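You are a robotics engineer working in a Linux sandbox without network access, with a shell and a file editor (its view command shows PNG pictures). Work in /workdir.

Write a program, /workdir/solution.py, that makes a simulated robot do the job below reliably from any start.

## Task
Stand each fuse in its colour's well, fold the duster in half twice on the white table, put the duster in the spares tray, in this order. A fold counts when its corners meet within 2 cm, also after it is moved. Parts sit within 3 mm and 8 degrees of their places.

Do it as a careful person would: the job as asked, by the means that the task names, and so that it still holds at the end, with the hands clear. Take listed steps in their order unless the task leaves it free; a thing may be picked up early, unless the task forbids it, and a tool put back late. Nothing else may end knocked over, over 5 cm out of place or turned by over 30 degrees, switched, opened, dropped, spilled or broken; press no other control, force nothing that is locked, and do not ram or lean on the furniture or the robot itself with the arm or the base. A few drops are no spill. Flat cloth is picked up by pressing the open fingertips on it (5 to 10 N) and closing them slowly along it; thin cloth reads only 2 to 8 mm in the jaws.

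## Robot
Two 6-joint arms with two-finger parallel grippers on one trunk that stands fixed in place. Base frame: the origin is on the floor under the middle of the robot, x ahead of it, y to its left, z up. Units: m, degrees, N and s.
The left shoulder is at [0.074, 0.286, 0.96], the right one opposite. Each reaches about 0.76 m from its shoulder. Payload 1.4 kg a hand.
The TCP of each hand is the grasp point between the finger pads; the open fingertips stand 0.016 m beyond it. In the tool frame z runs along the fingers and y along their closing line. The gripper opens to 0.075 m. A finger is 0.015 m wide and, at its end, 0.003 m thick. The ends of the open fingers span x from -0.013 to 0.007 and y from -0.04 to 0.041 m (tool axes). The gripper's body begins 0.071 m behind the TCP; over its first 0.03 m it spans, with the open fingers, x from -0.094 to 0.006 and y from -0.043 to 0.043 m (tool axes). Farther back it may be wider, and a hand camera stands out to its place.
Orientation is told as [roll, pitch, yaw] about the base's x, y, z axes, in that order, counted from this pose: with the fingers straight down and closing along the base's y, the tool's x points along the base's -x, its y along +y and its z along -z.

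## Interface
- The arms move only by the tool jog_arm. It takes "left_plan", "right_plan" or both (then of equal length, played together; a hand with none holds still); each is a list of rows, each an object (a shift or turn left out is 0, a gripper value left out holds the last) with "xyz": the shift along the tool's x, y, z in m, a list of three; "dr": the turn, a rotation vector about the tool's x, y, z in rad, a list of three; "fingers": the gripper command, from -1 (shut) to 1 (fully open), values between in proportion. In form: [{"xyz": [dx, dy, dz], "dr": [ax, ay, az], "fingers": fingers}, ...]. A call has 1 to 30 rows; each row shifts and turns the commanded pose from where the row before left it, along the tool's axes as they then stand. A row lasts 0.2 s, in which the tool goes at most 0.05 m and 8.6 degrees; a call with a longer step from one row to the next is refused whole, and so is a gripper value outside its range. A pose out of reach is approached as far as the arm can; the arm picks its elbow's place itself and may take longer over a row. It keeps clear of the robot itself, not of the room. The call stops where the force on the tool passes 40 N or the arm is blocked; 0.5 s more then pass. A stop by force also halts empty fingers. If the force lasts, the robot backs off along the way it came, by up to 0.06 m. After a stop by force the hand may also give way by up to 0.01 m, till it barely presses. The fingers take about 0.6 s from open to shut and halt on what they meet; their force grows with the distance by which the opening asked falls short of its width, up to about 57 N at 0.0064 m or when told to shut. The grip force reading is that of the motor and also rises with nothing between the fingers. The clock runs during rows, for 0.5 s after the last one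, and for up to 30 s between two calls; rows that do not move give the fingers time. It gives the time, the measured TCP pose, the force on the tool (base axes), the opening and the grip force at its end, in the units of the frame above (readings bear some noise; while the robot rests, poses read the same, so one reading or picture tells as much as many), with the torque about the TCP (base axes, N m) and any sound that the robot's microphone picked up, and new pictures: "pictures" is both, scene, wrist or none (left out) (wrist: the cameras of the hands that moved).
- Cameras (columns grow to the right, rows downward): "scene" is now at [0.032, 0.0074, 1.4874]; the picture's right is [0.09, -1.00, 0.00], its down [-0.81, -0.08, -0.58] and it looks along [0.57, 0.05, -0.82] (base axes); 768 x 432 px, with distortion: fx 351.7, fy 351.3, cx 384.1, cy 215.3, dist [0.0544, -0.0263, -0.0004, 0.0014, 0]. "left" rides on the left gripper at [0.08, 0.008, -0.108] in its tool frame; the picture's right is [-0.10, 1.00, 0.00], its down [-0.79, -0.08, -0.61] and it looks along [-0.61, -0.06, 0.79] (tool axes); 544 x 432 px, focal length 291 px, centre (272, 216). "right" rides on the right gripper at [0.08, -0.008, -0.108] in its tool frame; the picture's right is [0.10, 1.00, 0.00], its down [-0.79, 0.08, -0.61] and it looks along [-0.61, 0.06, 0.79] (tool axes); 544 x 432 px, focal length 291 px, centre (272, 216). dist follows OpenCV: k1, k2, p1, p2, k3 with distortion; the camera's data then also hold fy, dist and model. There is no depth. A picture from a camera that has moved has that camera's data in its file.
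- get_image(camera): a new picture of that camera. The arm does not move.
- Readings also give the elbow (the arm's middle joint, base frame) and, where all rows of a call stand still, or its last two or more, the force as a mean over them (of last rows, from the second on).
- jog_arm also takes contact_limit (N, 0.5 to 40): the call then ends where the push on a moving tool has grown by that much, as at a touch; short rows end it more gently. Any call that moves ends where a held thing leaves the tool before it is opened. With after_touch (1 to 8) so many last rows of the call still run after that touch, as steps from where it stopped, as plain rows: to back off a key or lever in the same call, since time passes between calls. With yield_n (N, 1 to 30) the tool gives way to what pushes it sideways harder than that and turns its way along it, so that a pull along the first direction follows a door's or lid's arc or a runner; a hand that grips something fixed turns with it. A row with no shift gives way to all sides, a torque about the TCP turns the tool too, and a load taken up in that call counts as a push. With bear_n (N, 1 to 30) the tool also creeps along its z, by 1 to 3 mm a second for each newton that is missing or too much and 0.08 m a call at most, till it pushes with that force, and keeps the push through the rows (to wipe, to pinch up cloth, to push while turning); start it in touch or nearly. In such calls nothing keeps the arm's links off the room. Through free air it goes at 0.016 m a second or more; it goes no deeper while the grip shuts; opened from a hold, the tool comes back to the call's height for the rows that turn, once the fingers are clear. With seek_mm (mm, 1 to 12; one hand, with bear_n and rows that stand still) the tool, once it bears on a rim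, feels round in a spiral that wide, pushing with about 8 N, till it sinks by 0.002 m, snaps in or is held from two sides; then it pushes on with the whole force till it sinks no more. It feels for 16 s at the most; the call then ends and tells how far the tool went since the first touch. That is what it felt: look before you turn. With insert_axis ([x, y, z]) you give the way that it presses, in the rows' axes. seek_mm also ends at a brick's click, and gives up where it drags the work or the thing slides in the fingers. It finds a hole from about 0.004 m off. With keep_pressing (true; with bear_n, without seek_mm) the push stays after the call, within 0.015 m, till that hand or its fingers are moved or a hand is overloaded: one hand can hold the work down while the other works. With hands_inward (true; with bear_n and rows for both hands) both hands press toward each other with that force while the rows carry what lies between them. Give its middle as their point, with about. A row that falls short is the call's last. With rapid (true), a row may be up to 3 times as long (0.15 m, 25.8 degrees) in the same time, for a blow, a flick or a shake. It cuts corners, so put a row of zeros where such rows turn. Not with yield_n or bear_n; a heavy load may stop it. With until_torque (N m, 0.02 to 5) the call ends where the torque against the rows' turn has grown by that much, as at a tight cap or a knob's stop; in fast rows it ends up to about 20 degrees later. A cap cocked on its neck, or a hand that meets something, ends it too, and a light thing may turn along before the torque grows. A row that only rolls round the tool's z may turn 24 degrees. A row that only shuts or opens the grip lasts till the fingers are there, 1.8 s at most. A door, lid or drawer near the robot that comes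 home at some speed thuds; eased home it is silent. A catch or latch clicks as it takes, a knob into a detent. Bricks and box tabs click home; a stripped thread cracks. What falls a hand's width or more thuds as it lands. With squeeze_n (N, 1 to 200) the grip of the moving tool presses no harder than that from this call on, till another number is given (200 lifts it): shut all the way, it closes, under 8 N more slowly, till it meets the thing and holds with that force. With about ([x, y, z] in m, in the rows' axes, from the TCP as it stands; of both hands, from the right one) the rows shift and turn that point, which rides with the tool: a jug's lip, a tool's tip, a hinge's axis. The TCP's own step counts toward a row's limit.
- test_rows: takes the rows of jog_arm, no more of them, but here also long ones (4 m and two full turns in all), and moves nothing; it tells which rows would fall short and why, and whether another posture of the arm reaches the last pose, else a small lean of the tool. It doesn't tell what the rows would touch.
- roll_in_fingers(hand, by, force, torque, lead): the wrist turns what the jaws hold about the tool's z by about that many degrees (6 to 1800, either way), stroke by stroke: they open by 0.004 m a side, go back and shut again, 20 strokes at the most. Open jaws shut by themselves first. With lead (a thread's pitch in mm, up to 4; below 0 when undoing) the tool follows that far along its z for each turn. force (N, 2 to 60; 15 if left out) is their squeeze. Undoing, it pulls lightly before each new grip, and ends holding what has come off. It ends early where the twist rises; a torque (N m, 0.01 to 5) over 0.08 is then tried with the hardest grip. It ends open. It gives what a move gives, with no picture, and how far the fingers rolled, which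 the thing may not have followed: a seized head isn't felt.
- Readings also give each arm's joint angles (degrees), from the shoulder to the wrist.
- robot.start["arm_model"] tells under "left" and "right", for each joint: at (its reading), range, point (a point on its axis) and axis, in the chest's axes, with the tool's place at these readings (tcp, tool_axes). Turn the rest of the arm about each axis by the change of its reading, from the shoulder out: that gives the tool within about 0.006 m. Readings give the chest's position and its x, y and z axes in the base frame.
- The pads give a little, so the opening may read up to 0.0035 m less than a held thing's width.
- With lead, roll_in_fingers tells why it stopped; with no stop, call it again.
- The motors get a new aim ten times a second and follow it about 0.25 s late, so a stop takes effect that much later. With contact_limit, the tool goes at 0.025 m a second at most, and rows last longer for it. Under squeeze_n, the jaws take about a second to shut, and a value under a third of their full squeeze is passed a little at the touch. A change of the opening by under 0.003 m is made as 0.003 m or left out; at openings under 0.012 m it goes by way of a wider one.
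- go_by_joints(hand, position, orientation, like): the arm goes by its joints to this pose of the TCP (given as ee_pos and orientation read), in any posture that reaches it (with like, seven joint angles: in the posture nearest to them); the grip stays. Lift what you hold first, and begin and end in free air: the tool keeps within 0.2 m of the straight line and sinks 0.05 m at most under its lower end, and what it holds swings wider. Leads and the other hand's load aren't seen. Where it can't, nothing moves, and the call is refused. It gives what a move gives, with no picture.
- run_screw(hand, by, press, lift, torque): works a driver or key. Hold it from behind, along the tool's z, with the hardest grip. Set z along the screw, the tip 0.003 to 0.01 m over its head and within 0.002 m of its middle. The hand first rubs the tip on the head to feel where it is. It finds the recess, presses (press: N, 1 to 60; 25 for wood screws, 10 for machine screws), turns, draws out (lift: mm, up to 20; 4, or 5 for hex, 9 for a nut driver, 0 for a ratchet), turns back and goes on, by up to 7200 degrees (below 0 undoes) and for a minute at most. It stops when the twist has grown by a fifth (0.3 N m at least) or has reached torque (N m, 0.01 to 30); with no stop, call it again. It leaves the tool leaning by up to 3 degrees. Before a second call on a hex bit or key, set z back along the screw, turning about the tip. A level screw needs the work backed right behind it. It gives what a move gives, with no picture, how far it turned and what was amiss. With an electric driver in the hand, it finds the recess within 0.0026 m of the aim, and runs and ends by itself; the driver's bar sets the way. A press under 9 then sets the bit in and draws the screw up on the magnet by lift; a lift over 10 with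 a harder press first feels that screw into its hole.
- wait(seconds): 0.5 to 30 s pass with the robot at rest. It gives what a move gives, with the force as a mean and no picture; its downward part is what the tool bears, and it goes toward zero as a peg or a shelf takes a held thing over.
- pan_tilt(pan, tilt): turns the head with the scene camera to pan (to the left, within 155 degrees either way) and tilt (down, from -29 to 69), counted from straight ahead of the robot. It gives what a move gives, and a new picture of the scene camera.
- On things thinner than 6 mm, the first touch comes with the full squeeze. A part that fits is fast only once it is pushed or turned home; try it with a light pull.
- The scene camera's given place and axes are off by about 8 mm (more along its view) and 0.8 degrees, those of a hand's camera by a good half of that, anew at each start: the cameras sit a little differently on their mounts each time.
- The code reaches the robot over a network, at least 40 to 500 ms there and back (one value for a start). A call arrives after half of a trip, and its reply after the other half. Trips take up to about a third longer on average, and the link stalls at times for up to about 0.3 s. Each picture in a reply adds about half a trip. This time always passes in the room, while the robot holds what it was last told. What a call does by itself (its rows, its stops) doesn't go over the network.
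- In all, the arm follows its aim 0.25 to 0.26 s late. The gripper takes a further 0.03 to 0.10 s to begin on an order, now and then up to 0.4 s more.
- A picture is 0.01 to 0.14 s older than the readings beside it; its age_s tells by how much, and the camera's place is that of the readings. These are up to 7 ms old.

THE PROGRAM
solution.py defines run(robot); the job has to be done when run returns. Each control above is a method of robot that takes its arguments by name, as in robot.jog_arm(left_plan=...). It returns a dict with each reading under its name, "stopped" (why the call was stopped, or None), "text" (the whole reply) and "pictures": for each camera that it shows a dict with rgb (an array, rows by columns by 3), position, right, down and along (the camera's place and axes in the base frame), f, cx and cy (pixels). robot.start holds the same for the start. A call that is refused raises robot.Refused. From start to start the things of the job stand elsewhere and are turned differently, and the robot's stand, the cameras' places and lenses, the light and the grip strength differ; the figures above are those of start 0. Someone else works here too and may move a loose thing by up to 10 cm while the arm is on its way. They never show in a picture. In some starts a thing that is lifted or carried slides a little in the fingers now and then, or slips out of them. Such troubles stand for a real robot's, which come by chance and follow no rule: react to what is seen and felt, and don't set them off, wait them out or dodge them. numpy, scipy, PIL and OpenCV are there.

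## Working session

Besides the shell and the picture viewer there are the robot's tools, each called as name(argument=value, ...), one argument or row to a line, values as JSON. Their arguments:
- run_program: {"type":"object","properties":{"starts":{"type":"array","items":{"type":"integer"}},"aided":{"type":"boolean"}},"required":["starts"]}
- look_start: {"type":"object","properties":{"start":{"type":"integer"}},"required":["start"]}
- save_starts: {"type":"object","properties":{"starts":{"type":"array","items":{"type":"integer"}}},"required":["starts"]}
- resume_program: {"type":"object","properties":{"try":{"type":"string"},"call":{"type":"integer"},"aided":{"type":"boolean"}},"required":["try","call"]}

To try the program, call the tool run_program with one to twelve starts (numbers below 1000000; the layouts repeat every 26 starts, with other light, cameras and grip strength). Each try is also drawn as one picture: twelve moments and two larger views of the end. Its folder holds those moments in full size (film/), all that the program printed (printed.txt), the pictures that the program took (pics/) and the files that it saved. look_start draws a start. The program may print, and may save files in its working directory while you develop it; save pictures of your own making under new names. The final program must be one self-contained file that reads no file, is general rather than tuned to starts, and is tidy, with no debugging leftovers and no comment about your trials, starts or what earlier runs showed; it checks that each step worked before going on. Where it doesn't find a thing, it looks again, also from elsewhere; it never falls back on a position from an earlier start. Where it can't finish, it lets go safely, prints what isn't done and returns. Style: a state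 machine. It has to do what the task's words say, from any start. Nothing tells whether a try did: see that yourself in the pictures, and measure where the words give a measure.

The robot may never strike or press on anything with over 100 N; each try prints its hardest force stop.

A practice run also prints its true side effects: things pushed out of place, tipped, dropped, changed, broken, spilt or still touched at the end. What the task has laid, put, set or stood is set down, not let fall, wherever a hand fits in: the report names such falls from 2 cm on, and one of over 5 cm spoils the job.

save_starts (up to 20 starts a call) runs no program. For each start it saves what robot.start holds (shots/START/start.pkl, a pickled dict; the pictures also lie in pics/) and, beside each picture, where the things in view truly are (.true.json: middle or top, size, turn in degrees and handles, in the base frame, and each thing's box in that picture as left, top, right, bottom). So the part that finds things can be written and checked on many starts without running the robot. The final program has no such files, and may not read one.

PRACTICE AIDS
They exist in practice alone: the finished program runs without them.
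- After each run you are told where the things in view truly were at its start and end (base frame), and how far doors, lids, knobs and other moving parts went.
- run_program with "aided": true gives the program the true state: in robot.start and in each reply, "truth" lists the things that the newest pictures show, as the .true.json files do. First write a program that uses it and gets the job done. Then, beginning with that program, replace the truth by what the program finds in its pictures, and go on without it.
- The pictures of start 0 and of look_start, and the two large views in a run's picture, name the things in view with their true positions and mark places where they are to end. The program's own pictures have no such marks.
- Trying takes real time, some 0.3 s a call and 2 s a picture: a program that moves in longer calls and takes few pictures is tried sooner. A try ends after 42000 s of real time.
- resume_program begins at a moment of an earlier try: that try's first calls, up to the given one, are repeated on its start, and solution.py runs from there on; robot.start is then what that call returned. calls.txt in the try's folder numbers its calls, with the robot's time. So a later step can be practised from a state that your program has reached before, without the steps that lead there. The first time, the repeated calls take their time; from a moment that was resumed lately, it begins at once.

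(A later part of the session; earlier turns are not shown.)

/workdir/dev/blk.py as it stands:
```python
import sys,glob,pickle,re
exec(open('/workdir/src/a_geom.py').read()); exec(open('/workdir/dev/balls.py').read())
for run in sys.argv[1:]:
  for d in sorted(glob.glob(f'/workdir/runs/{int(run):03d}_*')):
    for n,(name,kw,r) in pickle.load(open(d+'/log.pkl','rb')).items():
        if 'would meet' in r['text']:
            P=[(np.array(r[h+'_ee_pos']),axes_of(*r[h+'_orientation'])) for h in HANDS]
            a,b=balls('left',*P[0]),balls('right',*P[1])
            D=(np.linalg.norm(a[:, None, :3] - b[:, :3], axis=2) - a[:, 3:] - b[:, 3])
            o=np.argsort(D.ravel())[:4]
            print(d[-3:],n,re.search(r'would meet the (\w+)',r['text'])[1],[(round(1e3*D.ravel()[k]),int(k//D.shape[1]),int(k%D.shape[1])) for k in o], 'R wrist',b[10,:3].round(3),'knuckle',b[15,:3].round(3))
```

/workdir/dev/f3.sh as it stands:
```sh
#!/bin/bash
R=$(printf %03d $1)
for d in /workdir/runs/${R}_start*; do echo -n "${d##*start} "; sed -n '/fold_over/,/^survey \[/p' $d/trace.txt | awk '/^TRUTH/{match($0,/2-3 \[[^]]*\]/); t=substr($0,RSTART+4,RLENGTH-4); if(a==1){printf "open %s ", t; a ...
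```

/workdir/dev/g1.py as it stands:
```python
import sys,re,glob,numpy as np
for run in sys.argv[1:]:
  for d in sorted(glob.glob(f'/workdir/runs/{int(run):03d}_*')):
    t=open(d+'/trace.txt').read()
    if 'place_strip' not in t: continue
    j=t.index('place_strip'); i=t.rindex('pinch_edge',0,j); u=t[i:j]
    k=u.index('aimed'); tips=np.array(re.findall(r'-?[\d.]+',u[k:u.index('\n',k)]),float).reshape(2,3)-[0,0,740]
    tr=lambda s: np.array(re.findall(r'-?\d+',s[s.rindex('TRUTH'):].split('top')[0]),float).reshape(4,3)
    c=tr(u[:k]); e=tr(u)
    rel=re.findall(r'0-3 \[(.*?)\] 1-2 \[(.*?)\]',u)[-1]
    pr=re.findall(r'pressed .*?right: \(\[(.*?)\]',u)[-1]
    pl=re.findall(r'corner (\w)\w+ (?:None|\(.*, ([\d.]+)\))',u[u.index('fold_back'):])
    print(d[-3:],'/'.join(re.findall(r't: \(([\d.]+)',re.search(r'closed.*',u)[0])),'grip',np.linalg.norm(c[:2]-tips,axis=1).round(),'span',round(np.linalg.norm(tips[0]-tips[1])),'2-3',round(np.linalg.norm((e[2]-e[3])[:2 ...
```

```bash
cd /workdir && R=$(ls runs | tail -1); echo $R; python dev/sum.py 053; python dev/g1.py 053; dev/f3.sh 053; python dev/blk.py 053
```

```text
053_start357
339 heap 2.3/2.7 flat 1.9/2.3 STRIP 196x377 L(-15,6,3) R(-10,5,9) 7.2 2.7 
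      SQ 200x192 0(-15,5,0) 1(-23,3,0) 2(-15,1,9) top29 =23 5.3 
      SQ 200x193 0(-12,4,0) 1(-21,6,1) 2(-19,0,10) top32 =21
341 heap 2/5.5 flat 1.8/1.5 STRIP 191x381 L(7,3,1) R(1,8,8) 7 2.4 
      SQ 192x193 0(4,5,1) 1(7,1,2) 2(5,2,4) top23 =7 0 
      SQ 194x190 0(5,4,1) 1(6,0,2) 2(4,1,4) top23 =6 0 
      SQ 195x191 0(6,2,1) 1(6,-2,2) 2(4,-1,4) top23 =6
342 heap 2.4/2.4 flat 1.8/1.8 STRIP 187x384 L(7,8,5) R(6,6,12) 7.4 2.5 
      SQ 195x190 0(3,6,1) 1(-8,4,0) 2(-13,0,9) top19 =18 5.9 
      SQ 192x195 0(2,1,1) 1(-10,2,0) 2(-14,-3,9) top55 =19
343 heap 2.5/2.2 flat 1.8/2.2 STRIP 191x385 L(-2,7,7) R(7,3,11) 6.8 2.5 
      SQ 196x202 0(-3,4,2) 1(-10,25,0) 2(-10,30,0) top18 =31 0 
      SQ 195x199 0(-2,5,2) 1(-4,26,0) 2(-4,31,0) top18 =31 0 
      SQ 196x199 0(-2,5,2) 1(-4,26,0) 2(-4,31,0) top22 =31
344 heap 2.5/1.9 flat 1.9/1.5 STRIP 196x375 L(-31,-5,0) R(-8,5,8) 4.7 2.5 
      SQ 198x187 0(-34,-11,0) 1(-38,-11,2) 2(-31,-15,3) top31 =40 5.3 
      SQ 197x196 0(-35,-5,0) 1(-39,-7,1) 2(-43,-17,4) top45 =47
346 heap 2.5/2.7 flat 1.7/1.3 STRIP 188x379 L(-2,5,9) R(2,8,9) 7.8 2.7 
      SQ 188x188 0(-4,6,1) 1(-2,2,3) 2(-4,6,5) top26 =9 6.3 
      SQ 183x195 0(0,3,1) 1(-1,4,3) 2(-3,4,8) top53 =9
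347 heap 2.2/2.2 flat 1.9/1.5 STRIP 190x384 L(2,5,5) R(1,13,8) 7 2.6 
      SQ 194x197 0(-1,4,2) 1(-7,22,-1) 2(-3,24,2) top22 =24 2.2 
      SQ 189x196 0(-1,-2,1) 1(-4,3,2) 2(-8,-2,6) top25 =10
349 heap 2.3/2.3 flat 2/2 STRIP 191x387 L(1,-1,20) R(3,9,12) 7 2.3 
      SQ 195x185 0(-1,3,6) 1(-13,-31,12) 2(-19,-29,10) top36 =37 2 
      SQ 195x186 0(1,-1,2) 1(-18,-10,0) 2(-20,2,0) top37 =21
350 heap 2.5/2.5 flat 1.5/1.9 STRIP 185x376 L(-7,3,1) R(3,8,12) 7.4 2.2 
      SQ 184x201 0(-6,0,2) 1(-13,34,0) 2(-8,36,3) top21 =37 6.2 
      SQ 181x212 0(-5,4,1) 1(-1,43,0) 2(-2,41,2) top52 =43
352 heap 2.4/2.4 flat 1.6/1.6 STRIP 189x384 L(0,7,21) R(6,5,12) 6.8 2.4 
      SQ 191x187 0(-2,4,1) 1(0,8,2) 2(-5,11,3) top26 =12 2.4 
      SQ 183x191 0(-2,0,5) 1(5,0,20) 2(1,0,23) top39 =23
356 heap 2.6/2.2 flat 1.6/1.3 STRIP 192x377 L(-5,8,11) R(1,6,9) 8.3 2.6 
      SQ 188x185 0(-7,3,5) 1(12,11,2) 2(-4,12,6) top24 =22 4.2 
      SQ 184x193 0(-5,1,3) 1(14,4,3) 2(-4,0,10) top54 =19
357 heap 2.5/2.7 flat 1.5/1.9 !#61 STRIP 192x382 L(3,7,10) R(7,5,9) 4.2 2.5 
      SQ 197x194 0(0,5,2) 1(5,21,0) 2(4,23,2) top24 =23 2.7 
      SQ 195x196 0(-1,-1,2) 1(11,5,2) 2(8,5,4) top38 =13
339 1.9/2.3 grip [22. 14.] span 344 2-3 365 z3 1.0 L -15 6 3 R -10 5 9 | -4.6 -5.1 3.3 | l.88 r.69 348 
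341 1.8/1.5 grip [14.  7.] span 341 2-3 369 z3 10.0 L 7 3 1 R 1 8 8 | -3.4 -4.7 1.1 | l.83 r.79 345 
342 1.8/1.8 grip [25. 19.] span 329 2-3 364 z3 1.0 L 7 8 5 R 6 6 12 | -3.9 -4.4 2.1 | l.48 r.83 338 
343 1.8/2.2 grip [24. 25.] span 327 2-3 362 z3 1.0 L -2 7 7 R 7 3 11 | -6 -3 3.2 | l.46 r.69 337 
344 1.9/1.5 grip [31. 17.] span 345 2-3 371 z3 1.0 L -31 -5 0 R -8 5 8 | -4.2 -4.9 4.7 | l.76 r.80 350 
346 1.7/1.3 grip [ 2. 11.] span 339 2-3 365 z3 1.0 L -2 5 9 R 2 8 9 | -6.4 -5.5 -1.2 | l.66 r.75 343 
347 1.9/1.5 grip [26. 16.] span 324 2-3 367 z3 11.0 L 2 5 5 R 1 13 8 | -4.3 -3 1.9 | l.47 r.77 334 
349 2/2 grip [18. 22.] span 327 2-3 367 z3 1.0 L 1 -1 20 R 3 9 12 | -5.1 -5.1 3.5 | l.65 r.93 338 
350 1.5/1.9 grip [38. 25.] span 322 2-3 370 z3 1.0 L -7 3 1 R 3 8 12 | -3.7 -5.4 1.7 | l.72 r.75 332 
352 1.6/1.6 grip [37. 26.] span 326 2-3 361 z3 1.0 L 0 7 21 R 6 5 12 | -5.1 -5.3 1.9 | l.50 r.73 332 
356 1.6/1.3 grip [34. 10.] span 344 2-3 365 z3 1.0 L -5 8 11 R 1 6 9 | -3.8 -5.4 -0.2 | l.53 r.75 350 
357 1.5/1.9 grip [ 6. 15.] span 337 2-3 365 z3 1.0 L 3 7 10 R 7 5 9 | -5.1 -4.9 -0.7 | l.65 r.80 346 
71 
```

```bash
cd /workdir && cat dev/f3.sh; cat dev/at.py; cat dev/sum.py; for s in 341 343; do grep -n -A14 'take_square' runs/053_start$s/trace.txt | cut -c1-200 | head -34; done
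```

```text
#!/bin/bash
R=$(printf %03d $1)
for d in /workdir/runs/${R}_start*; do echo -n "${d##*start} "; sed -n '/fold_over/,/^survey \[/p' $d/trace.txt | awk '/^TRUTH/{match($0,/2-3 \[[^]]*\]/); t=substr($0,RSTART+4,RLENGTH-4); if(a==1){printf "open %s ", t; a=2}} /landed/{printf "landed %s ", t} /alone/{printf "alone %s ", t; a=1} /^survey/{print "end", t}'; done
"""at.py RUN 'regex' offsets(comma, in pictures before(-)/after(+) the line) cols scale crop starts..."""
import sys,re,cv2,numpy as np
run,pat,offs,cols,scale,crop,*starts=sys.argv[1:]; cols=int(cols); scale=float(scale); ims=[]
nth=0
if '@' in pat: pat,nth=pat.split('@'); nth=int(nth)
for s in starts:
    d=f'/workdir/runs/{int(run):03d}_start{s}'; L=open(d+'/trace.txt').read().split('\n')
    hits=[i for i,l in enumerate(L) if re.search(pat,l)]
    if len(hits)<=(nth if nth>=0 else -nth-1): continue
    i=hits[nth]; pics=[(j,*re.match(r'\s*#(\d+) pic (\w)',l).groups()) for j,l in enumerate(L) if re.match(r'\s*#\d+ pic',l)]
    for o in map(int,offs.split(',')):
        c=[p for p in pics if p[0]<i] if o<0 else [p for p in pics if p[0]>i]
        try: _,n,cam=c[o if o<0 else o-1]
        except IndexError: continue
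        im=cv2.imread(f'{d}/p{int(n):03d}{cam}.png')
        if crop!='-': x0,y0,x1,y1=map(int,crop.split(',')); im=im[y0:y1,x0:x1]
        if cam!='s': im=im[::-1,::-1]
        im=cv2.resize(im,None,fx=scale,fy=scale,interpolation=cv2.INTER_CUBIC if scale>1 else cv2.INTER_AREA); cv2.putText(im,f'{s}:{n}{cam}',(2,12),0,0.45,(255,0,0),1); ims.append(im)
h,w=max(i.shape[0] for i in ims),max(i.shape[1] for i in ims); out=np.zeros((h*-(-len(ims)//cols),w*cols,3),np.uint8)
for k,im in enumerate(ims): out[k//cols*h:k//cols*h+im.shape[0],k%cols*w:k%cols*w+im.shape[1]]=im
cv2.imwrite('/tmp/a.png',out); print(out.shape)
"""sum.py RUN [starts]: corners 0,1,2 relative to 3 (mm) at each survey; jaw readings"""
import sys, glob, re, numpy as np
run = sys.argv[1]; only = sys.argv[2:]
f = lambda v: '(' + ','.join(map(str, v)) + ')'
for d in sorted(glob.glob(f'/workdir/runs/{int(run):03d}_start*'), key=lambda d: int(d.split('start')[-1])):
    s = d.split('start')[-1]
    if only and s not in only: continue
    out = []; a = None
    for l in open(d + '/trace.txt'):
        if l.startswith('TRUTH'):
            a, b, c = [np.array(x.split(), int) for x in re.findall(r'\d-\d \[(.*?)\]', l)]; spread = int(l.split()[-1]); top = re.search(r'top (\d+)', l)[1]
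        elif re.match(r'survey \[', l):
            m = re.search(r'size (\S+) (\S+) (\S+)', l); size = f'{1e3 * float(m[1]):.0f}x{1e3 * float(m[2]):.0f}'
            if a is None: out.append(size)
            elif spread < 200: out.append(f'\n      SQ {size} 0{f(a)} 1{f(b + c)} 2{f(c)} top{top} ={spread}')
            elif float(m[1]) < .28 and spread > 300: out.append(f'STRIP {size} L{f(a)} R{f(b)}')
            else: out.append('flat' if spread > 450 else 'heap')
        elif l.startswith('   closed'): out.append('/'.join(re.findall(r't: \(([\d.]+)', l)))
        elif ' ! ' in l and 'held thing' not in l: out.append('!' + l.split()[0])
    print(s, *out)
173:#149 t=264 take_square
174-  #151 pic right
175-  corner right ([465.3 -12.9 747.4], [41 0 0], 15, 0.9191)
176-   by 60
177-   arrive {right: [1.985 0.8735 2.717]} ([-0.2 0.6 0.3])
178-   arrive {right: [0.6814 0.5058 1.598]} ([-0.1 0.6 -0.3])
179-   pressed {right: ([-0.4 0.1 -0], 2.5)}
180-TRUTH [[401 187 3] [403 183 5] [401 184 7] [397 183 3]] top 23 | 0-3 [5 3 0] 1-2 [2 -1 -2] 2-3 [4 0 4] spread 6
181-  #158 pic right
182-TRUTH [[401 188 3] [403 184 5] [401 185 7] [396 183 3]] top 23 | 0-3 [6 4 0] 1-2 [2 -1 -2] 2-3 [5 1 4] spread 7
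183-   slid [4 -3 1] 
184-TRUTH [[400 192 4] [401 188 5] [400 189 7] [395 187 3]] top 29 | 0-3 [6 4 1] 1-2 [1 -1 -2] 2-3 [5 1 4] spread 7
185-  #161 pic right
186-   closed {right: (0, 0)}  rel tips [[-107 166 -14] [-108 167 -12]]
187-#161 t=280 drop_step
--
202:#175 t=307 take_square
203-  #177 pic right
204-  corner right ([433.1 4.4 747.4], [9 18 0], 3, 0.9183)
205-   by 60
206-   arrive {right: [1.5582 2.0896 3.9336]} ([-0.3 0.5 -0])
207-   arrive {right: [0.4855 1.6077 2.258]} ([-0.5 0.5 -0.2])
208-   pressed {right: ([0.1 1 0.8], 2.9)}
209-TRUTH [[410 210 3] [411 206 5] [410 207 7] [405 206 3]] top 23 | 0-3 [6 3 0] 1-2 [1 -1 -2] 2-3 [5 0 4] spread 6
210-  #184 pic right
211-   slid [5 -5 0] 
212-TRUTH [[410 211 4] [411 207 5] [409 208 7] [405 207 3]] top 27 | 0-3 [6 3 1] 1-2 [2 -1 -2] 2-3 [4 0 4] spread 6
213-  #187 pic right
214-   closed {right: (0, 0)}  rel tips [[-74 178 -14] [-76 179 -12]]
215-#187 t=324 drop_step
216-TRUTH [[409 212 3] [410 208 5] [408 209 7] [404 209 3]] top 23 | 0-3 [6 2 0] 1-2 [2 -1 -2] 2-3 [4 -1 4] spread 6
173:#148 t=308 take_square
174-  #150 pic right
175-  corner right ([397.2 -26.7 739.8], [3 13 0], 3, 0.9299)
176-   by 60
177-   arrive {right: [-1.4192 -1.8155 -4.3826]} ([0.6 -0.5 0.1])
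178-   arrive {right: [-1.2768 -2.4909 -3.269]} ([0.3 -0.5 0.3])
179-   pressed {right: ([1.8 -1.4 0.3], 3.9)}
180-TRUTH [[383 147 3] [374 167 1] [373 172 1] [386 143 1]] top 19 | 0-3 [-2 5 2] 1-2 [0 -5 0] 2-3 [-5 31 0] spread 32
181-  #157 pic right
182-   slid [3 -3 0] 
183-TRUTH [[382 148 3] [374 168 1] [373 173 1] [386 144 1]] top 29 | 0-3 [-3 5 2] 1-2 [0 -5 0] 2-3 [-5 31 0] spread 32
184-  #160 pic right
185-   closed {right: (0, 0)}  rel tips [[-76 164 -10] [-76 169 -10]]
186-#160 t=328 drop_step
187-TRUTH [[382 149 3] [373 169 1] [373 174 1] [385 145 1]] top 23 | 0-3 [-2 5 2] 1-2 [-1 -5 0] 2-3 [-4 31 0] spread 31
--
201:#174 t=359 take_square
202-  #176 pic right
203-  corner right ([386.8 -20.4 739.8], [-7 20 0], 0, 0.9146)
204-   by 60
205-   arrive {right: [-2.8487 -1.8107 -1.8996]} ([0.1 -0.1 0.2])
206-   arrive {right: [0.2329 -0.8954 1.9726]} ([-0.1 0.5 -0])
207-   pressed {right: ([2.4 -0.4 0.3], 1)}
208-TRUTH [[378 151 3] [370 172 1] [369 177 1] [381 148 1]] top 19 | 0-3 [-2 4 2] 1-2 [0 -5 0] 2-3 [-4 31 0] spread 31
209-  #183 pic right
210-   slid [3 -1 0] 
211-TRUTH [[378 152 3] [369 172 1] [369 177 1] [381 148 1]] top 28 | 0-3 [-2 5 2] 1-2 [-1 -5 0] 2-3 [-4 31 0] spread 31
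212-  #186 pic right
213-   closed {right: (0, 0)}  rel tips [[-73 164 -12] [-71 169 -12]]
214-#186 t=378 drop_step
215-TRUTH [[377 154 3] [369 174 1] [368 179 1] [380 150 1]] top 22 | 0-3 [-2 5 2] 1-2 [0 -5 0] 2-3 [-4 31 0] spread 31
```

```bash
cd /workdir && cat src/c_rig.py src/d_cloth_vision.py
```

```text
# ------------------------------------------------------------------------------------ the robot

class ArmModel:
    """Where a hand and its camera truly are, given what the motors read.

    The errors are the six joints' offsets, and the camera's shift and turn on its mount."""
    SPREAD = np.array([0.012] * 3 + [0.03, 0.03, 0.035] + [0.004] * 3 + [0.006] * 3)
    SAG = np.array([0, 0.018, 0.022, 0.03, 0, 0])     # rad per kg m of load on a joint

    def __init__(self, hand, errors=np.zeros(12)):
        self.hand, self.errors = hand, errors

    def levers(self, position, axes):
        """What each joint's turn does to the tool, and how far each joint sags."""
        _, joints, points = posture(self.hand, position, axes)
        masses = ((0.9, points[2], 2), (0.7, points[3], 3), (0.9, points[4] + 0.06 * axes[:, 2], 6))
        load = sum(mass * (np.cross(place - points, -UP) * joints).sum(1) * (np.arange(6) < after)
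                   for mass, place, after in masses)
        return np.cross(joints, position - points), joints, self.SAG * load

    def correction(self, levers):
        shifts, turns, sag = levers
        return (self.errors[:6] + sag) @ shifts, (self.errors[:6] + sag) @ turns

    def true_pose(self, position, axes):
        shift, rotation = self.correction(self.levers(position, axes))
        return position + shift, turn(rotation) @ axes

    def reading_for(self, position, axes):
        reading = position, axes
        for _ in range(2):
            shift, rotation = self.correction(self.levers(*reading))
            reading = position - shift, turn(-rotation) @ axes
        return reading

    def mounted(self, view, axes):
        return view.moved(axes @ self.errors[6:9], axes @ self.errors[9:])

    def true_view(self, view, position, axes, levers=None):
        levers = self.levers(position, axes) if levers is None else levers
        return self.mounted(view, axes).moved(*self.correction(levers), position)


def calibrate(shots, tips, scene, tray):
    """Fit both arms' errors, the scene camera's and the tray's place to views of the rings.

    shots: (hand, view, TCP as read, axes as read, rings); tips: for each hand, one of its shots
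    with the pixels of its open fingertips; scene: (view, rings). Gives the arms' models, the
    scene camera's errors, the tray, and the misfit that is left in the worst view, in pixels."""
    spread = np.concatenate([ArmModel.SPREAD, ArmModel.SPREAD, [0.008] * 3, [0.012] * 3,
                             [0.1, 0.1, 0.1, 10]])
    levers = [ArmModel(hand).levers(position, axes) for hand, _, position, axes, _ in shots]

    def unpack(x):
        return ({'left': ArmModel('left', x[:12]), 'right': ArmModel('right', x[12:24])}, x[24:30],
                Tray(tray.origin + x[30:33], tray.yaw + x[33], tray.order))

    def misfits(x):
        models, head, placed = unpack(x)
        parts = [ring_misfit(models[hand].true_view(view, position, axes, lever), rings, placed)
                 for (hand, view, position, axes, rings), lever in zip(shots, levers)]
        parts.append(ring_misfit(scene[0].moved(head[:3], head[3:]), scene[1], placed))
        for hand, (view, position, axes, pixels) in tips.items():
            seen = models[hand].mounted(view, axes).project(position + OPEN_APEXES @ axes.T)
            parts.append(3 * (seen - pixels).ravel())
        return parts

    x = np.zeros(len(spread))
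    for scale, rounds in ((100, 3), (8, 2), (1.5, 4)):
        x = robust_fit(lambda x: np.concatenate([*misfits(x), x / spread]), x, spread, scale, rounds)
    return *unpack(x), max(np.abs(part).mean() for part in misfits(x)[:len(shots)])


class Rig:
    """The robot, moved and read in the calibrated frame.

    Friction holds each joint back from its command by up to its play. The rig keeps count of this
    slack and takes it up wherever a joint has to turn round."""
    PLAY = np.radians([0.2, 0.75, 0.58, 0.6, 0.35, 0.35])

    def __init__(self, robot):
        self.robot, self.reply = robot, robot.start
        self.models = {hand: ArmModel(hand) for hand in HANDS}
        self.head_errors = np.zeros(6)
        self.aim = {hand: (self.reading(hand), np.zeros(6)) for hand in HANDS}

    def reading(self, hand):
        return np.array(self.reply[hand + '_ee_pos']), axes_of(*self.reply[hand + '_orientation'])

    def pose(self, hand):
        return self.models[hand].true_pose(*self.reading(hand))

    def fingertips(self, hand):
        position, axes = self.pose(hand)
        return position + axes @ FINGERTIPS

    def opening(self, hand):
        return self.reply[hand + '_grip_width']

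    def picture(self, camera):
        """A new picture, with the camera's place as the robot tells it."""
        reply = self.robot.get_image(camera=camera)
        self.reply = {**self.reply, **reply}
        return View(reply['pictures'][camera])

    def look(self, camera):
        view = self.picture(camera)
        if camera == 'scene':
            return view.moved(self.head_errors[:3], self.head_errors[3:])
        return self.models[camera].true_view(view, *self.reading(camera))

    def jog(self, plans, **options):
        """Play rows; tells whether all of them ran."""
        for first in range(0, len(next(iter(plans.values()))), 30):
            rows = {hand + '_plan': plan[first:first + 30] for hand, plan in plans.items()}
            self.reply = self.robot.jog_arm(**rows, **options)
            cut = bool(self.reply['stopped']) or 'out of reach' in self.reply['text']
            if cut or 'bear_n' in options:
                self.aim.update({hand: (self.reading(hand), np.zeros(6)) for hand in plans})
            if cut:
                return False
        return True

    def rows(self, hand, poses):
        """The rows that lead a hand through poses (as read), from the first of them on."""
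        angles = np.radians([posture(hand, *pose)[0] for pose in poses])
        aim, slack = self.aim[hand]
        slack = np.clip(slack + np.radians(posture(hand, *aim)[0]) - angles[0], -self.PLAY, self.PLAY)
        rows, sent = [], None
        for pose, change in zip(poses, np.diff(angles, axis=0, prepend=angles[:1])):
            slack = np.clip(slack + np.clip(8 * change, -self.PLAY, self.PLAY), -self.PLAY, self.PLAY)
            command = jointed(hand, *pose, slack)
            if sent:
                rows.append({'xyz': ((command[0] - sent[0]) @ sent[1]).tolist(),
                             'dr': (turn_between(sent[1], command[1]) @ sent[1]).tolist()})
            sent = command
        self.aim[hand] = poses[-1], slack
        return rows

    def move(self, routes, step=0.034, opening=None, onward=False, **options):
        """Lead hands through poses, leg by leg together; tells whether they got through.

        A move starts from where a hand is, which takes out what it missed by; or, onward, from
        where it was last sent, which keeps the pull or push that it has. The jaws take on an
        opening at the start, or one for each leg."""
        paths = {hand: [self.aim[hand][0] if onward else self.reading(hand)] for hand in routes}
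        first_rows = [0]
        for leg in zip(*routes.values()):
            ways = {}
            for hand, pose in zip(routes, leg):
                start, goal = paths[hand][-1], self.models[hand].reading_for(*pose)
                ways[hand] = start, goal[0] - start[0], turn_between(start[1], goal[1])
            count = 1 + int(max(max(np.linalg.norm(shift) / step, np.linalg.norm(rotation) / 0.11)
                                for _, shift, rotation in ways.values()))
            first_rows.append(first_rows[-1] + count)
            for hand, (start, shift, rotation) in ways.items():
                paths[hand] += [(start[0] + share * shift, turn(share * rotation) @ start[1])
                                for share in np.arange(1, count + 1) / count]
        plans = {hand: self.rows(hand, path) for hand, path in paths.items()}
        if opening is not None:
            for plan in plans.values():
                for row, width in zip(first_rows, np.atleast_1d(opening)):
                    plan[row]['fingers'] = fingers(width)
        return self.jog(plans, **options)

    def shift(self, hand, by, **options):
        position, axes = self.pose(hand)
        return self.move({hand: [(position + by, axes)]}, **options)

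    def arrive(self, goals, within=0.002, passes=3):
        """Lower hands onto poses; tells whether they are now that near.

        Every joint comes from the side that it would go on from, so that a hand stays true
        further down. A hand that misses comes again, with the miss taken off."""
        for _ in range(passes):
            routes = {}
            for hand, goal in goals.items():
                shifts, turns, _ = self.models[hand].levers(*goal)
                rates = np.linalg.solve(np.hstack([shifts, turns]).T, [*-UP, 0, 0, 0])
                routes[hand] = [jointed(hand, *goal, np.where(rates < -0.1, 2, -2) * self.PLAY), goal]
            if not self.move(routes, step=0.006):
                return False
            misses = {hand: self.pose(hand)[0] - goal[0] for hand, goal in goals.items()}
            note('   arrive', {hand: 1e3 * miss for hand, miss in misses.items()},
                 [np.degrees(turn_between(self.pose(h)[1], goals[h][1])).round(1) for h in goals])
            goals = {hand: goal for hand, goal in goals.items()
                     if np.linalg.norm(misses[hand] * [1, 1, 0.4]) > within
                     or np.linalg.norm(turn_between(self.pose(hand)[1], goal[1])) > 0.02}
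            if not goals:
                return True
        return False

    def route(self, hand, position, axes, level):
        """Poses that lead up to a level, across, and down to a pose, all within reach."""
        start, first = self.pose(hand)
        rotation = turn_between(first, axes)
        count = 1 + int(max(gap(start, position) / 0.06, np.linalg.norm(rotation) / 0.3))
        way = []
        for share in np.linspace(0, 1, count + 1):
            point = start + share * (position - start)
            way.append(within_reach(hand, at_level(point, max(point[2], level)),
                                    turn(share * rotation) @ first))
        if start[2] > level - 0.01:
            way.pop(0)
        if position[2] >= level:
            way.pop()
        return way + [(position, axes)]

    def travel(self, goals, level, **options):
        """Take hands to poses through free air, no lower on the way than a level."""
        routes = {hand: self.route(hand, *goal, level) for hand, goal in goals.items()}
        legs = max(len(route) for route in routes.values())
        return self.move({hand: route + route[-1:] * (legs - len(route))
                          for hand, route in routes.items()}, **options)

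    def press(self, spots, force):
        """Press fingertips on spots (point, axes); gives how much higher they rest, or None."""
        above = {hand: tips_at(point + 0.016 * UP, axes) for hand, (point, axes) in spots.items()}
        self.move({hand: [pose] for hand, pose in above.items()}, step=0.02)
        self.arrive(above, passes=2)
        if any(np.linalg.norm((self.pose(hand)[0] - above[hand][0]) * [1, 1, 0.5]) > 0.01
               for hand in spots):
            return None
        rises = dict.fromkeys(spots, 0.0)
        for _ in range(3):
            self.move({hand: [pressing(hand, point + rises[hand] * UP, axes, force)]
                       for hand, (point, axes) in spots.items()}, step=0.006, onward=True)
            before, rises = rises, {hand: self.fingertips(hand)[2] - spots[hand][0][2] for hand in spots}
            note('   pressed', {h: (np.round(1e3 * (self.fingertips(h) - spots[h][0]), 1),
                                    self.reply[h + '_wrist_force'][2]) for h in spots})
            if all(abs(rises[hand] - before[hand]) < 0.003 for hand in spots):
                break
        return rises

    def grip(self, hands, opening, **options):
        self.jog({hand: [{'fingers': fingers(opening)}] for hand in hands}, **options)


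def jointed(hand, position, axes, changes):
    """A pose after small changes (rad) of the joints."""
    _, joints, points = posture(hand, position, axes)
    return position + changes @ np.cross(joints, position - points), turn(changes @ joints) @ axes


def pressing(hand, point, axes, force):
    """The pose to ask for, so that the soft joints press the fingertips straight down on a point."""
    position, _ = tips_at(point, axes)
    _, joints, points = posture(hand, position, axes)
    torques = np.cross(joints, point - points) @ (-force * UP)
    return jointed(hand, position, axes, torques / JOINT_STIFFNESS)


def fingers(opening):
    return float(np.clip(2 * opening / FULL_OPENING - 1, -1, 1))


def within_reach(hand, position, axes):
    """This pose, or else the nearest one within reach that is leaned outward or lies higher."""
    side = np.cross(unit(flat(position - ARM_BASE[hand])), UP)
    options = sorted(itertools.product(range(0, 61, 4), (0, 0.02, 0.04, 0.06, 0.08)),
                     key=lambda option: option[0] + 300 * option[1])
    for lean, rise in options:
        pose = position + rise * UP, turn(np.radians(lean) * side) @ axes
        if reachable(hand, *pose, elbow=30):
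            return pose
    return position, axes


def viewpoint(hand, target, axes, distance, lowest, slant=17):
    """A pose, near these axes, whose camera sees a target at a slant (degrees) to the fingers."""
    sight = CAMERA_IN_TOOL + distance * toward(90 + slant)[[0, 2, 1]]
    side = np.cross(unit(flat(target - ARM_BASE[hand])), UP)
    for lean in sorted(range(-12, 70, 3), key=abs):
        leaned = turn(np.radians(lean) * side) @ axes
        position = target - leaned @ sight
        position[2] = max(position[2], lowest)
        if reachable(hand, position, leaned):
            return position, leaned
    return None




# ------------------------------------------------------------------------------------ the duster

class Corner:
    """A square corner of the duster's outline: its tip, the way that it points, and how plain it is."""

    def __init__(self, tip, bearing, plainness=1.0):
        self.tip, self.bearing, self.plainness = np.asarray(tip, float), float(bearing), plainness

    def inside(self, depth):
        return self.tip - depth * toward(self.bearing)


class Outline:
    """The duster as one picture shows it, laid onto a level plane."""

    def __init__(self, view, middle, half=0.45, cell=0.0015):
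        self.plan = Plan(middle, half, cell)
        self.rgb, self.seen = view.sample(self.plan.points), view.shows(self.plan.points, 2)
        red, green, blue = np.moveaxis(view.rgb.astype(np.float32), 2, 0)
        orange = ndimage.binary_dilation(colour_masks(view.rgb)['orange'] & (blue < 0.7 * red))
        warmth = view.sample(self.plan.points, (red - blue) * orange) * self.seen
        plain = cv2.dilate(warmth, np.ones((7, 7), np.uint8))
        labels, count = ndimage.label((warmth > 0.5 * plain) & (warmth > 25))
        sizes = np.bincount(labels.ravel(), minlength=2)[1:]
        self.mask = ndimage.binary_fill_holes(labels == 1 + sizes.argmax())
        self.area = self.mask.sum() * cell ** 2
        rims = cv2.findContours(self.mask.astype(np.uint8), cv2.RETR_EXTERNAL, cv2.CHAIN_APPROX_NONE)[0]
        cells = rims[0][:, 0] if rims else np.zeros((0, 2), int)
        self.rim = self.plan.point(cells)
        self.edge = self.rim[ndimage.binary_erosion(self.seen, iterations=3)[cells[:, 1], cells[:, 0]]]

    def corners(self, side=0.03):
        """The places where two straight edges of this length meet squarely, the plainest first."""
        count, found = int(side / self.plan.cell), []
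        if len(self.rim) < 6 * count:
            return found
        before, after = np.roll(self.rim, count, 0) - self.rim, np.roll(self.rim, -count, 0) - self.rim
        bend = np.arctan2(np.cross(before, after)[:, 2], (before * after).sum(1)) % (2 * np.pi)
        for index in np.nonzero((bend == ndimage.minimum_filter1d(bend, count, mode='wrap'))
                                & (bend < 2.2))[0]:
            lines = []
            for way in (-1, 1):
                points = self.rim[(index + way * np.arange(3, count + 1)) % len(self.rim), :2]
                _, spread, axes = np.linalg.svd(points - points.mean(0), full_matrices=False)
                along = axes[0] * np.sign(axes[0] @ (points[-1] - points[0]))
                lines.append((points.mean(0), along, spread[1] / np.sqrt(len(points))))
            (first, one, rough), (second, other, rougher) = lines
            angle = np.degrees(np.arccos(np.clip(one @ other, -1, 1)))
            if abs(angle - 90) < 35:
                tip = first + one * np.linalg.solve(np.array([one, -other]).T, second - first)[0]
                tip = at_level(tip, self.rim[0, 2])
                misfit = np.array([(angle - 90) / 20, rough / 0.0012, rougher / 0.0012,
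                                   gap(tip, self.rim[index]) / 0.006])
                found.append(Corner(tip, heading(-one - other), np.exp(-0.5 * misfit @ misfit)))
        return sorted(found, key=lambda corner: -corner.plainness)

    def square_corner(self, guess, play=0):
        """The corner near a guess and turned from it by no more than play (degrees), or None."""
        fits = [self.fitted(Corner(guess.tip, guess.bearing + by)) for by in range(-play, play + 1, 3)]
        return max(filter(None, fits), default=None,
                   key=lambda corner: corner.plainness - 0.005 * abs(corner.bearing - guess.bearing))

    def fitted(self, guess, reach=0.045):
        """The corner near a guess, as its two edges place it, even if its tip is bent; or None."""
        rim = self.edge[np.linalg.norm(flat(self.edge - guess.tip), axis=1) < reach]
        if len(rim) < 20:
            return None
        tip = rim[np.argmax(rim @ toward(guess.bearing))]
        normals, scatters, lengths = (toward(guess.bearing + 45), toward(guess.bearing - 45)), [], []
        for _ in range(2):
            for normal, along in (normals, normals[::-1]):
                out, back = (self.edge - tip) @ normal, (tip - self.edge) @ along
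                edge = out[(back > 0.008) & (back < 0.032) & (np.abs(out) < 0.014)]
                if len(edge) < 0.012 / self.plan.cell:
                    return None
                shift = np.median(edge)
                tip = tip + shift * normal
                scatters.append(np.median(np.abs(edge - shift)))
                lengths.append(np.exp(-((out - shift)[(back > 0) & (back < 0.07)] / 0.003) ** 2).sum())
        plainness = sum(lengths[2:]) * self.plan.cell / 0.14
        return Corner(tip, guess.bearing, plainness) if max(scatters[2:]) < 0.003 else None

    def farthest(self, bearing):
        return Corner(self.rim[np.argmax(self.rim @ toward(bearing))], bearing)

    def box(self, yaw):
        """The rectangle that fits, turned near to a yaw: its near right corner, depth and width."""
        yaw += wrapped(cv2.minAreaRect(self.rim[:, :2].astype(np.float32))[2] - yaw, 90)
        middle = Frame(self.plan.points[self.mask].mean(0), yaw)
        local = middle.local(self.rim)
        (near, far), (right, left) = [
            [np.median(out[(way * out > 0) & (np.abs(along) <= 0.7 * np.abs(along).max())])
             for way in (-1, 1)] for out, along in (local, local[::-1])]
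        return Frame(middle.point(near, right), yaw), far - near, left - right


class Pinch:
    """A way of taking flat cloth: one fingertip pins it down while the outer one sweeps in to it.

    outer is 1 for the finger on the hand's left, -1 for the other, and 0 if both are to sweep."""
    OPENING, FORCE = 0.052, 7

    def __init__(self, hand, pin, yaw, outer, layers=1):
        self.thickness = layers * PRESSED_LAYER
        self.pin, self.yaw, self.outer = pin + self.thickness * UP, yaw, outer
        for self.lean in range(0, 51, 2):
            spots = self.spot(self.OPENING), self.spot(self.OPENING, 0.025), self.spot(0.02)
            if all(reachable(hand, *tips_at(*spot), elbow=30) for spot in spots):
                break

    def spot(self, opening, rise=0.0):
        """The point between the fingertips, and axes tilted to keep the outer one on the table."""
        span = opening + 0.0046
        tilt = min(np.degrees((self.thickness + 0.00125) / span) - 1, 11)
        axes = stance(self.yaw, self.lean, self.outer * tilt)
        return self.pin + self.outer * axes[:, 1] * span / 2 + rise * UP, axes
```

```bash
cd /workdir && python dev/at.py 53 'take_square' 1,2,3 3 0.75 - 341 343 346
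```

```text
(972, 1224, 3)
```

View /tmp/a.png

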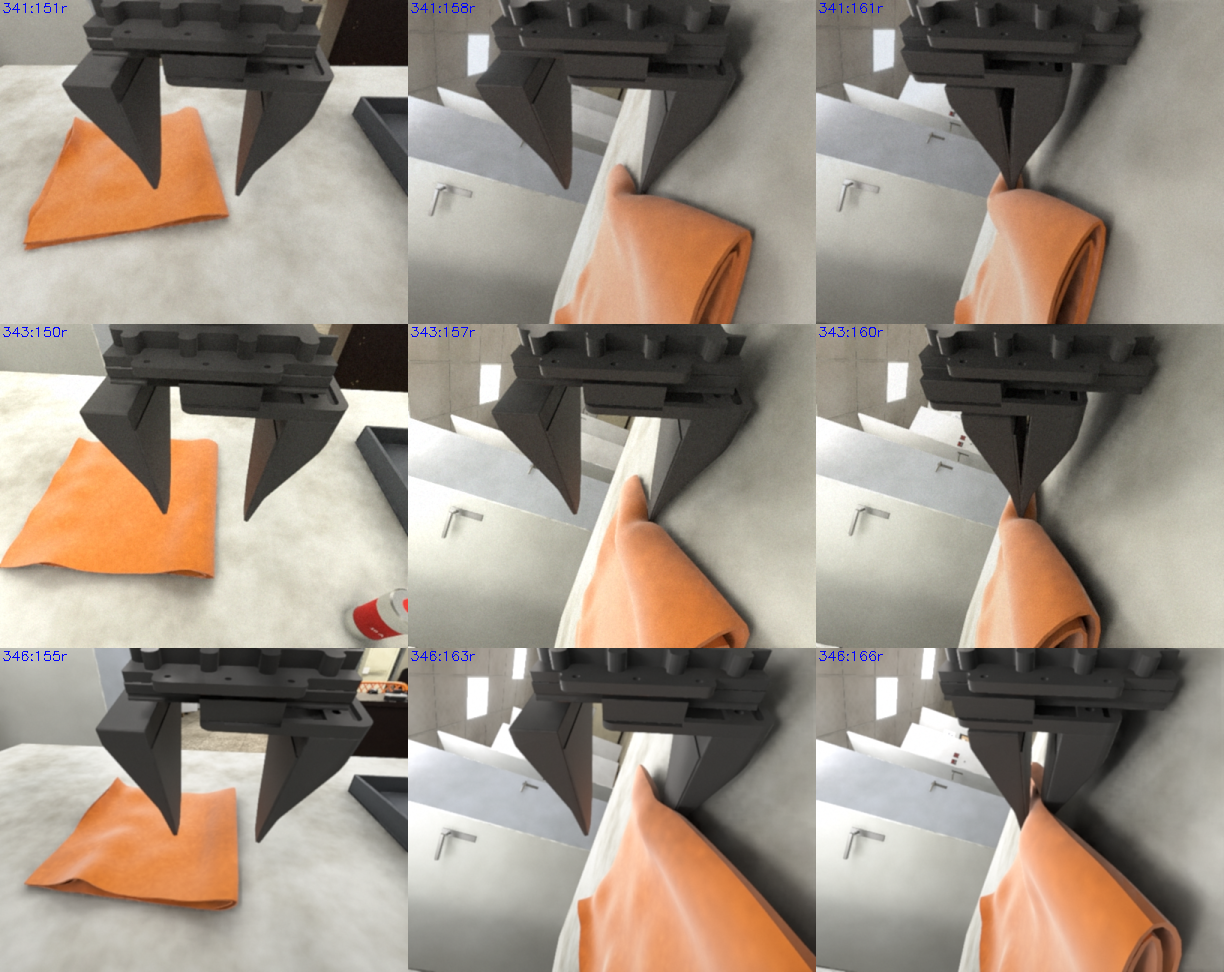

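```bash
cd /workdir && dev/f3.sh 53; for s in 343 349 350; do echo == $s; sed -n '/take_corners/,/^survey \[/p' runs/053_start$s/trace.txt | grep -v 'pic\|arrive' | cut -c1-150; done; grep -h '^laid' runs/053_start*/trace.txt
```

```text
339 landed [-5 -9 49] alone [-5 -8 49] open [-6 -7 45] end [-15 1 9]
341 landed [15 -10 41] alone [22 -1 42] open [17 -3 38] end [5 2 4]
342 landed [3 -15 57] alone [2 -7 55] open [-6 -10 48] end [-13 0 9]
343 landed [8 -9 47] alone [8 -9 47] open [2 -1 42] end [-10 30 0]
344 landed [-20 -26 48] alone [-16 -26 48] open [-17 -22 47] end [-31 -15 3]
346 landed [8 -7 50] alone [12 -3 50] open [6 0 43] end [-4 6 5]
347 landed [16 4 36] alone [17 10 36] open [15 17 29] end [-3 24 2]
349 landed [-2 -21 54] alone [-10 -11 50] open [-19 -19 30] end [-19 -29 10]
350 landed [5 17 58] alone [6 27 57] open [0 28 49] end [-8 36 3]
352 landed [9 -5 50] alone [10 -5 50] open [5 6 46] end [-5 11 3]
356 landed [8 1 50] alone [9 2 50] open [6 5 46] end [-4 12 6]
357 landed [16 -3 48] alone [18 1 48] open [12 4 49] end [4 23 2]
== 343
#103 t=227 take_corners
   end [0.4141 0.0825 0.7358] seen-true [-13 15 -9]
   pressed {right: ([1 -1.2 -1.3], 2.1)}
   slid [4 -5 -0] seen-true [-13 18 -7] true-tip [-60 -44 11]
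TRUTH [[311 423 6] [432 85 26] [424 79 24] [315 420 1]] top 33 | 0-3 [-3 4 5] 1-2 [9 4 2] 2-3 [17 -358 23] spread 363
   slid [5 -2 2] seen-true [-8 33 -26] true-tip [-16 -35 28]
TRUTH [[311 423 6] [431 87 31] [427 81 32] [315 420 1]] top 32 | 0-3 [-3 4 5] 1-2 [5 5 -1] 2-3 [20 -356 31] spread 362
   closed {right: (2.5, 0)}  rel tips [[-10 -33 20] [-15 -38 21]]
#116 t=245 fold_over
TRUTH [[419 146 6] [476 -107 180] [473 -109 185] [422 142 1]] top 185 | 0-3 [-2 5 5] 1-2 [3 1 -5] 2-3 [-16 -256 184] spread 316
   stack [0.4251 0.1604 0.741] rel tips [[-22 -14 27] [-25 -15 32]]
TRUTH [[419 134 6] [493 7 164] [490 7 171] [422 130 1]] top 171 | 0-3 [-2 5 5] 1-2 [3 -1 -7] 2-3 [34 -136 170] spread 221
TRUTH [[419 134 6] [479 71 121] [475 75 127] [422 130 1]] top 127 | 0-3 [-2 5 5] 1-2 [3 -5 -6] 2-3 [37 -67 126] spread 147
  corner left None
  corner right None
TRUTH [[419 134 6] [473 95 90] [469 98 96] [422 130 1]] top 96 | 0-3 [-2 5 5] 1-2 [3 -4 -6] 2-3 [37 -43 95] spread 111
TRUTH [[419 134 6] [473 94 89] [469 98 96] [422 130 1]] top 96 | 0-3 [-2 5 5] 1-2 [3 -5 -7] 2-3 [37 -43 95] spread 111
  corner left ([584.5 206.4 740.8], [-14 -1 0], 0, 0.6344)
  corner right ([395.9 151 739.8], [-29 -9 0], 0, 0.7436)
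TRUTH [[419 134 6] [439 113 58] [435 119 63] [422 130 1]] top 63 | 0-3 [-2 5 5] 1-2 [2 -7 -5] 2-3 [10 -14 62] spread 64
TRUTH [[419 134 6] [439 118 49] [434 124 54] [422 130 1]] top 54 | 0-3 [-2 5 5] 1-2 [3 -7 -5] 2-3 [10 -9 53] spread 55
TRUTH [[419 133 7] [437 116 42] [432 122 48] [422 130 1]] top 48 | 0-3 [-2 4 6] 1-2 [3 -7 -6] 2-3 [8 -10 47] spread 49
TRUTH [[419 133 6] [437 117 43] [432 123 48] [422 130 1]] top 48 | 0-3 [-2 4 5] 1-2 [3 -7 -5] 2-3 [8 -9 47] spread 49
   aimed {left: [547.6 153.3 765], right: [443.1 129.9 755.2]} 
   landed rel tips [[-9 -11 28] [-13 -4 33]]
TRUTH [[419 133 7] [437 117 43] [432 123 48] [422 130 1]] top 48 | 0-3 [-2 4 6] 1-2 [3 -7 -5] 2-3 [8 -9 47] spread 49
   released 
   alone rel tips [[-10 -12 27] [-13 -4 32]]
TRUTH [[419 133 7] [434 122 39] [424 130 43] [422 130 1]] top 46 | 0-3 [-2 4 6] 1-2 [8 -10 -4] 2-3 [2 -1 42] spread 42
TRUTH [[418 133 3] [406 151 1] [405 156 1] [422 130 1]] top 18 | 0-3 [-3 4 2] 1-2 [0 -5 0] 2-3 [-10 30 0] spread 31
   released 
#137 t=280 survey_duster
survey [0.4776 -0.014 0.741] 19.86 size 0.1963 0.2023 1.005
== 349
#106 t=192 take_corners
   end [0.4191 0.0685 0.7359] seen-true [-5 -5 -9]
   pressed {right: ([2.8 1.6 2.9], 3.1)}
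TRUTH [[302 428 15] [424 88 14] [423 75 6] [302 428 1]] top 35 | 0-3 [0 0 14] 1-2 [4 12 8] 2-3 [26 -372 5] spread 373
   slid [5 -2 0] seen-true [-7 -4 -8] true-tip [-54 -26 7]
TRUTH [[302 428 15] [412 98 27] [406 88 20] [302 428 1]] top 36 | 0-3 [0 0 14] 1-2 [8 8 7] 2-3 [12 -355 19] spread 356
   slid [8 1 6] seen-true [6 -12 -22] true-tip [-36 -9 16]
TRUTH [[302 428 15] [410 107 40] [406 98 38] [302 428 1]] top 40 | 0-3 [0 0 14] 1-2 [6 8 2] 2-3 [15 -346 37] spread 348
   closed {right: (2.3, 0)}  rel tips [[-31 3 18] [-38 -5 16]]
#120 t=207 fold_over
TRUTH [[414 153 15] [468 -83 176] [464 -95 182] [414 153 1]] top 182 | 0-3 [0 0 14] 1-2 [7 11 -6] 2-3 [-16 -252 181] spread 311
   stack [0.4146 0.1514 0.735] rel tips [[-30 23 21] [-37 13 27]]
TRUTH [[414 151 15] [460 20 164] [457 21 173] [415 152 1]] top 173 | 0-3 [-1 -1 14] 1-2 [3 -2 -9] 2-3 [7 -137 172] spread 220
TRUTH [[414 151 15] [445 77 122] [441 80 130] [415 152 1]] top 130 | 0-3 [-1 -1 14] 1-2 [3 -4 -8] 2-3 [6 -76 129] spread 150
  corner left None
  corner right ([405.5 153.3 739.9], [-9 2 0], 0, 0.4034)
TRUTH [[414 151 15] [439 100 91] [435 104 99] [415 152 1]] top 99 | 0-3 [-1 -1 14] 1-2 [3 -5 -8] 2-3 [7 -52 98] spread 111
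  corner left ([588.4 182.2 739.6], [-0 -16 0], 0, 0.6097)
TRUTH [[414 151 16] [429 117 65] [424 123 72] [415 152 1]] top 72 | 0-3 [-1 -1 15] 1-2 [3 -7 -7] 2-3 [1 -30 71] spread 77
TRUTH [[414 151 14] [424 124 49] [419 131 56] [415 152 1]] top 56 | 0-3 [-1 -1 13] 1-2 [3 -8 -7] 2-3 [-2 -21 55] spread 59
TRUTH [[414 151 15] [425 124 48] [419 131 55] [415 152 1]] top 55 | 0-3 [-1 -1 14] 1-2 [4 -8 -7] 2-3 [-2 -21 54] spread 58
   aimed {left: [551.3 130.5 754.2], right: [458.3 136.3 762.3]} 
   landed rel tips [[-35 -3 26] [-39 5 33]]
TRUTH [[416 157 8] [410 133 40] [405 138 52] [418 154 1]] top 52 | 0-3 [-1 3 7] 1-2 [4 -6 -12] 2-3 [-17 -12 51] spread 55
TRUTH [[410 152 7] [410 132 38] [405 137 51] [412 150 1]] top 51 | 0-3 [-1 2 6] 1-2 [4 -6 -13] 2-3 [-10 -11 50] spread 52
   released 
   alone rel tips [[-37 -2 19] [-40 4 32]]
TRUTH [[410 152 7] [408 122 30] [399 127 31] [412 150 1]] top 37 | 0-3 [-1 2 6] 1-2 [7 -7 -1] 2-3 [-19 -19 30] spread 41
TRUTH [[387 180 7] [384 144 13] [378 144 11] [389 177 1]] top 36 | 0-3 [-1 3 6] 1-2 [6 -2 2] 2-3 [-19 -29 10] spread 37
   released 
#140 t=237 survey_duster
survey [0.449 0.0154 0.735] 23.66 size 0.1951 0.1846 1.001
== 350
#105 t=240 take_corners
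TRUTH [[327 417 5] [436 74 25] [434 62 18] [333 417 1]] top 37 | 0-3 [-6 2 4] 1-2 [5 11 7] 2-3 [6 -369 17] spread 371
   end [0.4071 0.0975 0.7391] seen-true [-17 41 -19]
TRUTH [[327 417 5] [436 74 25] [434 62 19] [333 417 1]] top 37 | 0-3 [-6 2 4] 1-2 [5 11 6] 2-3 [6 -369 18] spread 371
TRUTH [[327 417 5] [436 74 25] [434 62 18] [333 417 1]] top 37 | 0-3 [-6 2 4] 1-2 [5 11 7] 2-3 [6 -369 17] spread 371
TRUTH [[327 417 5] [436 74 25] [434 62 19] [333 417 1]] top 37 | 0-3 [-6 2 4] 1-2 [5 11 6] 2-3 [6 -369 18] spread 371
TRUTH [[327 417 5] [436 74 25] [434 62 18] [333 417 1]] top 37 | 0-3 [-6 2 4] 1-2 [5 11 7] 2-3 [6 -369 17] spread 371
   pressed {right: ([0.4 1.9 3.3], 2.8)}
   pressed {right: ([0.6 2 4], 1.3)}
TRUTH [[327 417 5] [432 77 26] [433 64 19] [333 417 1]] top 37 | 0-3 [-6 2 4] 1-2 [2 13 7] 2-3 [5 -367 18] spread 369
   slid [1 -0 -0] seen-true [1 8 -18] true-tip [-45 -74 16]
TRUTH [[327 417 5] [431 84 41] [424 73 33] [333 417 1]] top 41 | 0-3 [-6 2 4] 1-2 [10 9 8] 2-3 [-1 -356 32] spread 359
TRUTH [[327 417 5] [430 85 42] [424 73 33] [333 417 1]] top 42 | 0-3 [-6 2 4] 1-2 [9 10 9] 2-3 [-1 -356 32] spread 359
   slid [5 0 3] seen-true [-20 52 -32] true-tip [-15 -59 27]
TRUTH [[327 417 5] [433 81 40] [429 74 40] [333 417 1]] top 40 | 0-3 [-6 2 4] 1-2 [6 6 0] 2-3 [4 -356 39] spread 360
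   closed {right: (2.2, 0)}  rel tips [[-6 -58 20] [-12 -64 20]]
#120 t=262 fold_over
TRUTH [[392 128 6] [475 -93 202] [472 -97 207] [398 128 1]] top 207 | 0-3 [-6 2 5] 1-2 [4 3 -5] 2-3 [13 -236 206] spread 314
   stack [0.3831 0.1364 0.7402] rel tips [[-11 -15 49] [-15 -18 54]]
TRUTH [[392 129 5] [452 0 190] [450 0 196] [399 129 1]] top 196 | 0-3 [-7 2 4] 1-2 [2 -1 -6] 2-3 [16 -138 195] spread 239
TRUTH [[392 129 5] [431 72 137] [428 75 143] [399 129 1]] top 143 | 0-3 [-7 2 4] 1-2 [2 -4 -6] 2-3 [14 -60 142] spread 155
  corner left None
  corner right ([366.4 145.1 743.1], [-17 9 0], 0, 0.7196)
TRUTH [[392 129 5] [425 98 107] [423 101 113] [399 129 1]] top 113 | 0-3 [-7 2 4] 1-2 [1 -3 -6] 2-3 [16 -33 112] spread 118
  corner left ([566.3 170 738.7], [9 -13 0], 0, 0.4587)
TRUTH [[392 129 6] [403 127 68] [399 132 73] [399 129 1]] top 73 | 0-3 [-7 2 5] 1-2 [3 -6 -5] 2-3 [1 3 72] spread 72
TRUTH [[392 129 5] [400 135 54] [396 140 59] [398 129 1]] top 59 | 0-3 [-6 2 4] 1-2 [3 -6 -5] 2-3 [1 11 58] spread 59
TRUTH [[390 124 5] [401 136 54] [397 142 59] [397 124 1]] top 59 | 0-3 [-7 2 4] 1-2 [2 -7 -5] 2-3 [5 17 58] spread 61
   aimed {left: [516.6 117.6 758.9], right: [417.1 124.8 764.2]} 
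   landed rel tips [[-13 15 30] [-15 22 35]]
TRUTH [[390 125 4] [391 145 53] [387 150 58] [397 125 1]] top 58 | 0-3 [-7 2 3] 1-2 [3 -6 -5] 2-3 [-3 27 57] spread 63
TRUTH [[381 121 3] [391 145 53] [387 150 58] [388 122 1]] top 58 | 0-3 [-7 1 2] 1-2 [3 -6 -5] 2-3 [6 27 57] spread 64
TRUTH [[381 121 3] [390 145 53] [387 150 58] [388 122 1]] top 58 | 0-3 [-7 1 2] 1-2 [2 -6 -5] 2-3 [6 27 57] spread 64
   released 
   alone rel tips [[-14 16 31] [-16 21 36]]
TRUTH [[381 121 3] [384 146 48] [381 149 50] [388 122 1]] top 50 | 0-3 [-7 1 2] 1-2 [2 -4 -2] 2-3 [0 28 49] spread 56
TRUTH [[377 123 3] [362 155 1] [366 158 4] [383 125 1]] top 21 | 0-3 [-6 0 2] 1-2 [-5 -2 -3] 2-3 [-8 36 3] spread 37
   released 
#140 t=300 survey_duster
survey [0.4266 -0.0237 0.7402] 22.46 size 0.184 0.2007 1.018
laid [0.3267 0.1815 0.7355] -0.7102 0.363 0.00471
laid [0.3664 0.216 0.7447] -6.546 0.3684 0.003689
laid [0.3829 0.1942 0.7388] -0.9431 0.3645 0.002913
laid [0.3454 0.192 0.741] -0.9392 0.366 0.004917
laid [0.3334 0.18 0.7393] -0.4696 0.366 0.007475
laid [0.3235 0.1814 0.7404] 6.6 0.3654 0.004212
laid [0.3402 0.1965 0.7429] -2.062 0.3752 0.007321
laid [0.3544 0.1845 0.735] 1.848 0.3722 0.002902
laid [0.3379 0.183 0.7402] -0.4658 0.369 0.005549
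laid [0.3394 0.1882 0.7377] -1.403 0.3676 0.007528
laid [0.3492 0.1972 0.7425] -6.392 0.3638 0.007392
laid [0.3514 0.1912 0.7385] -1.414 0.3646 0.003888
```

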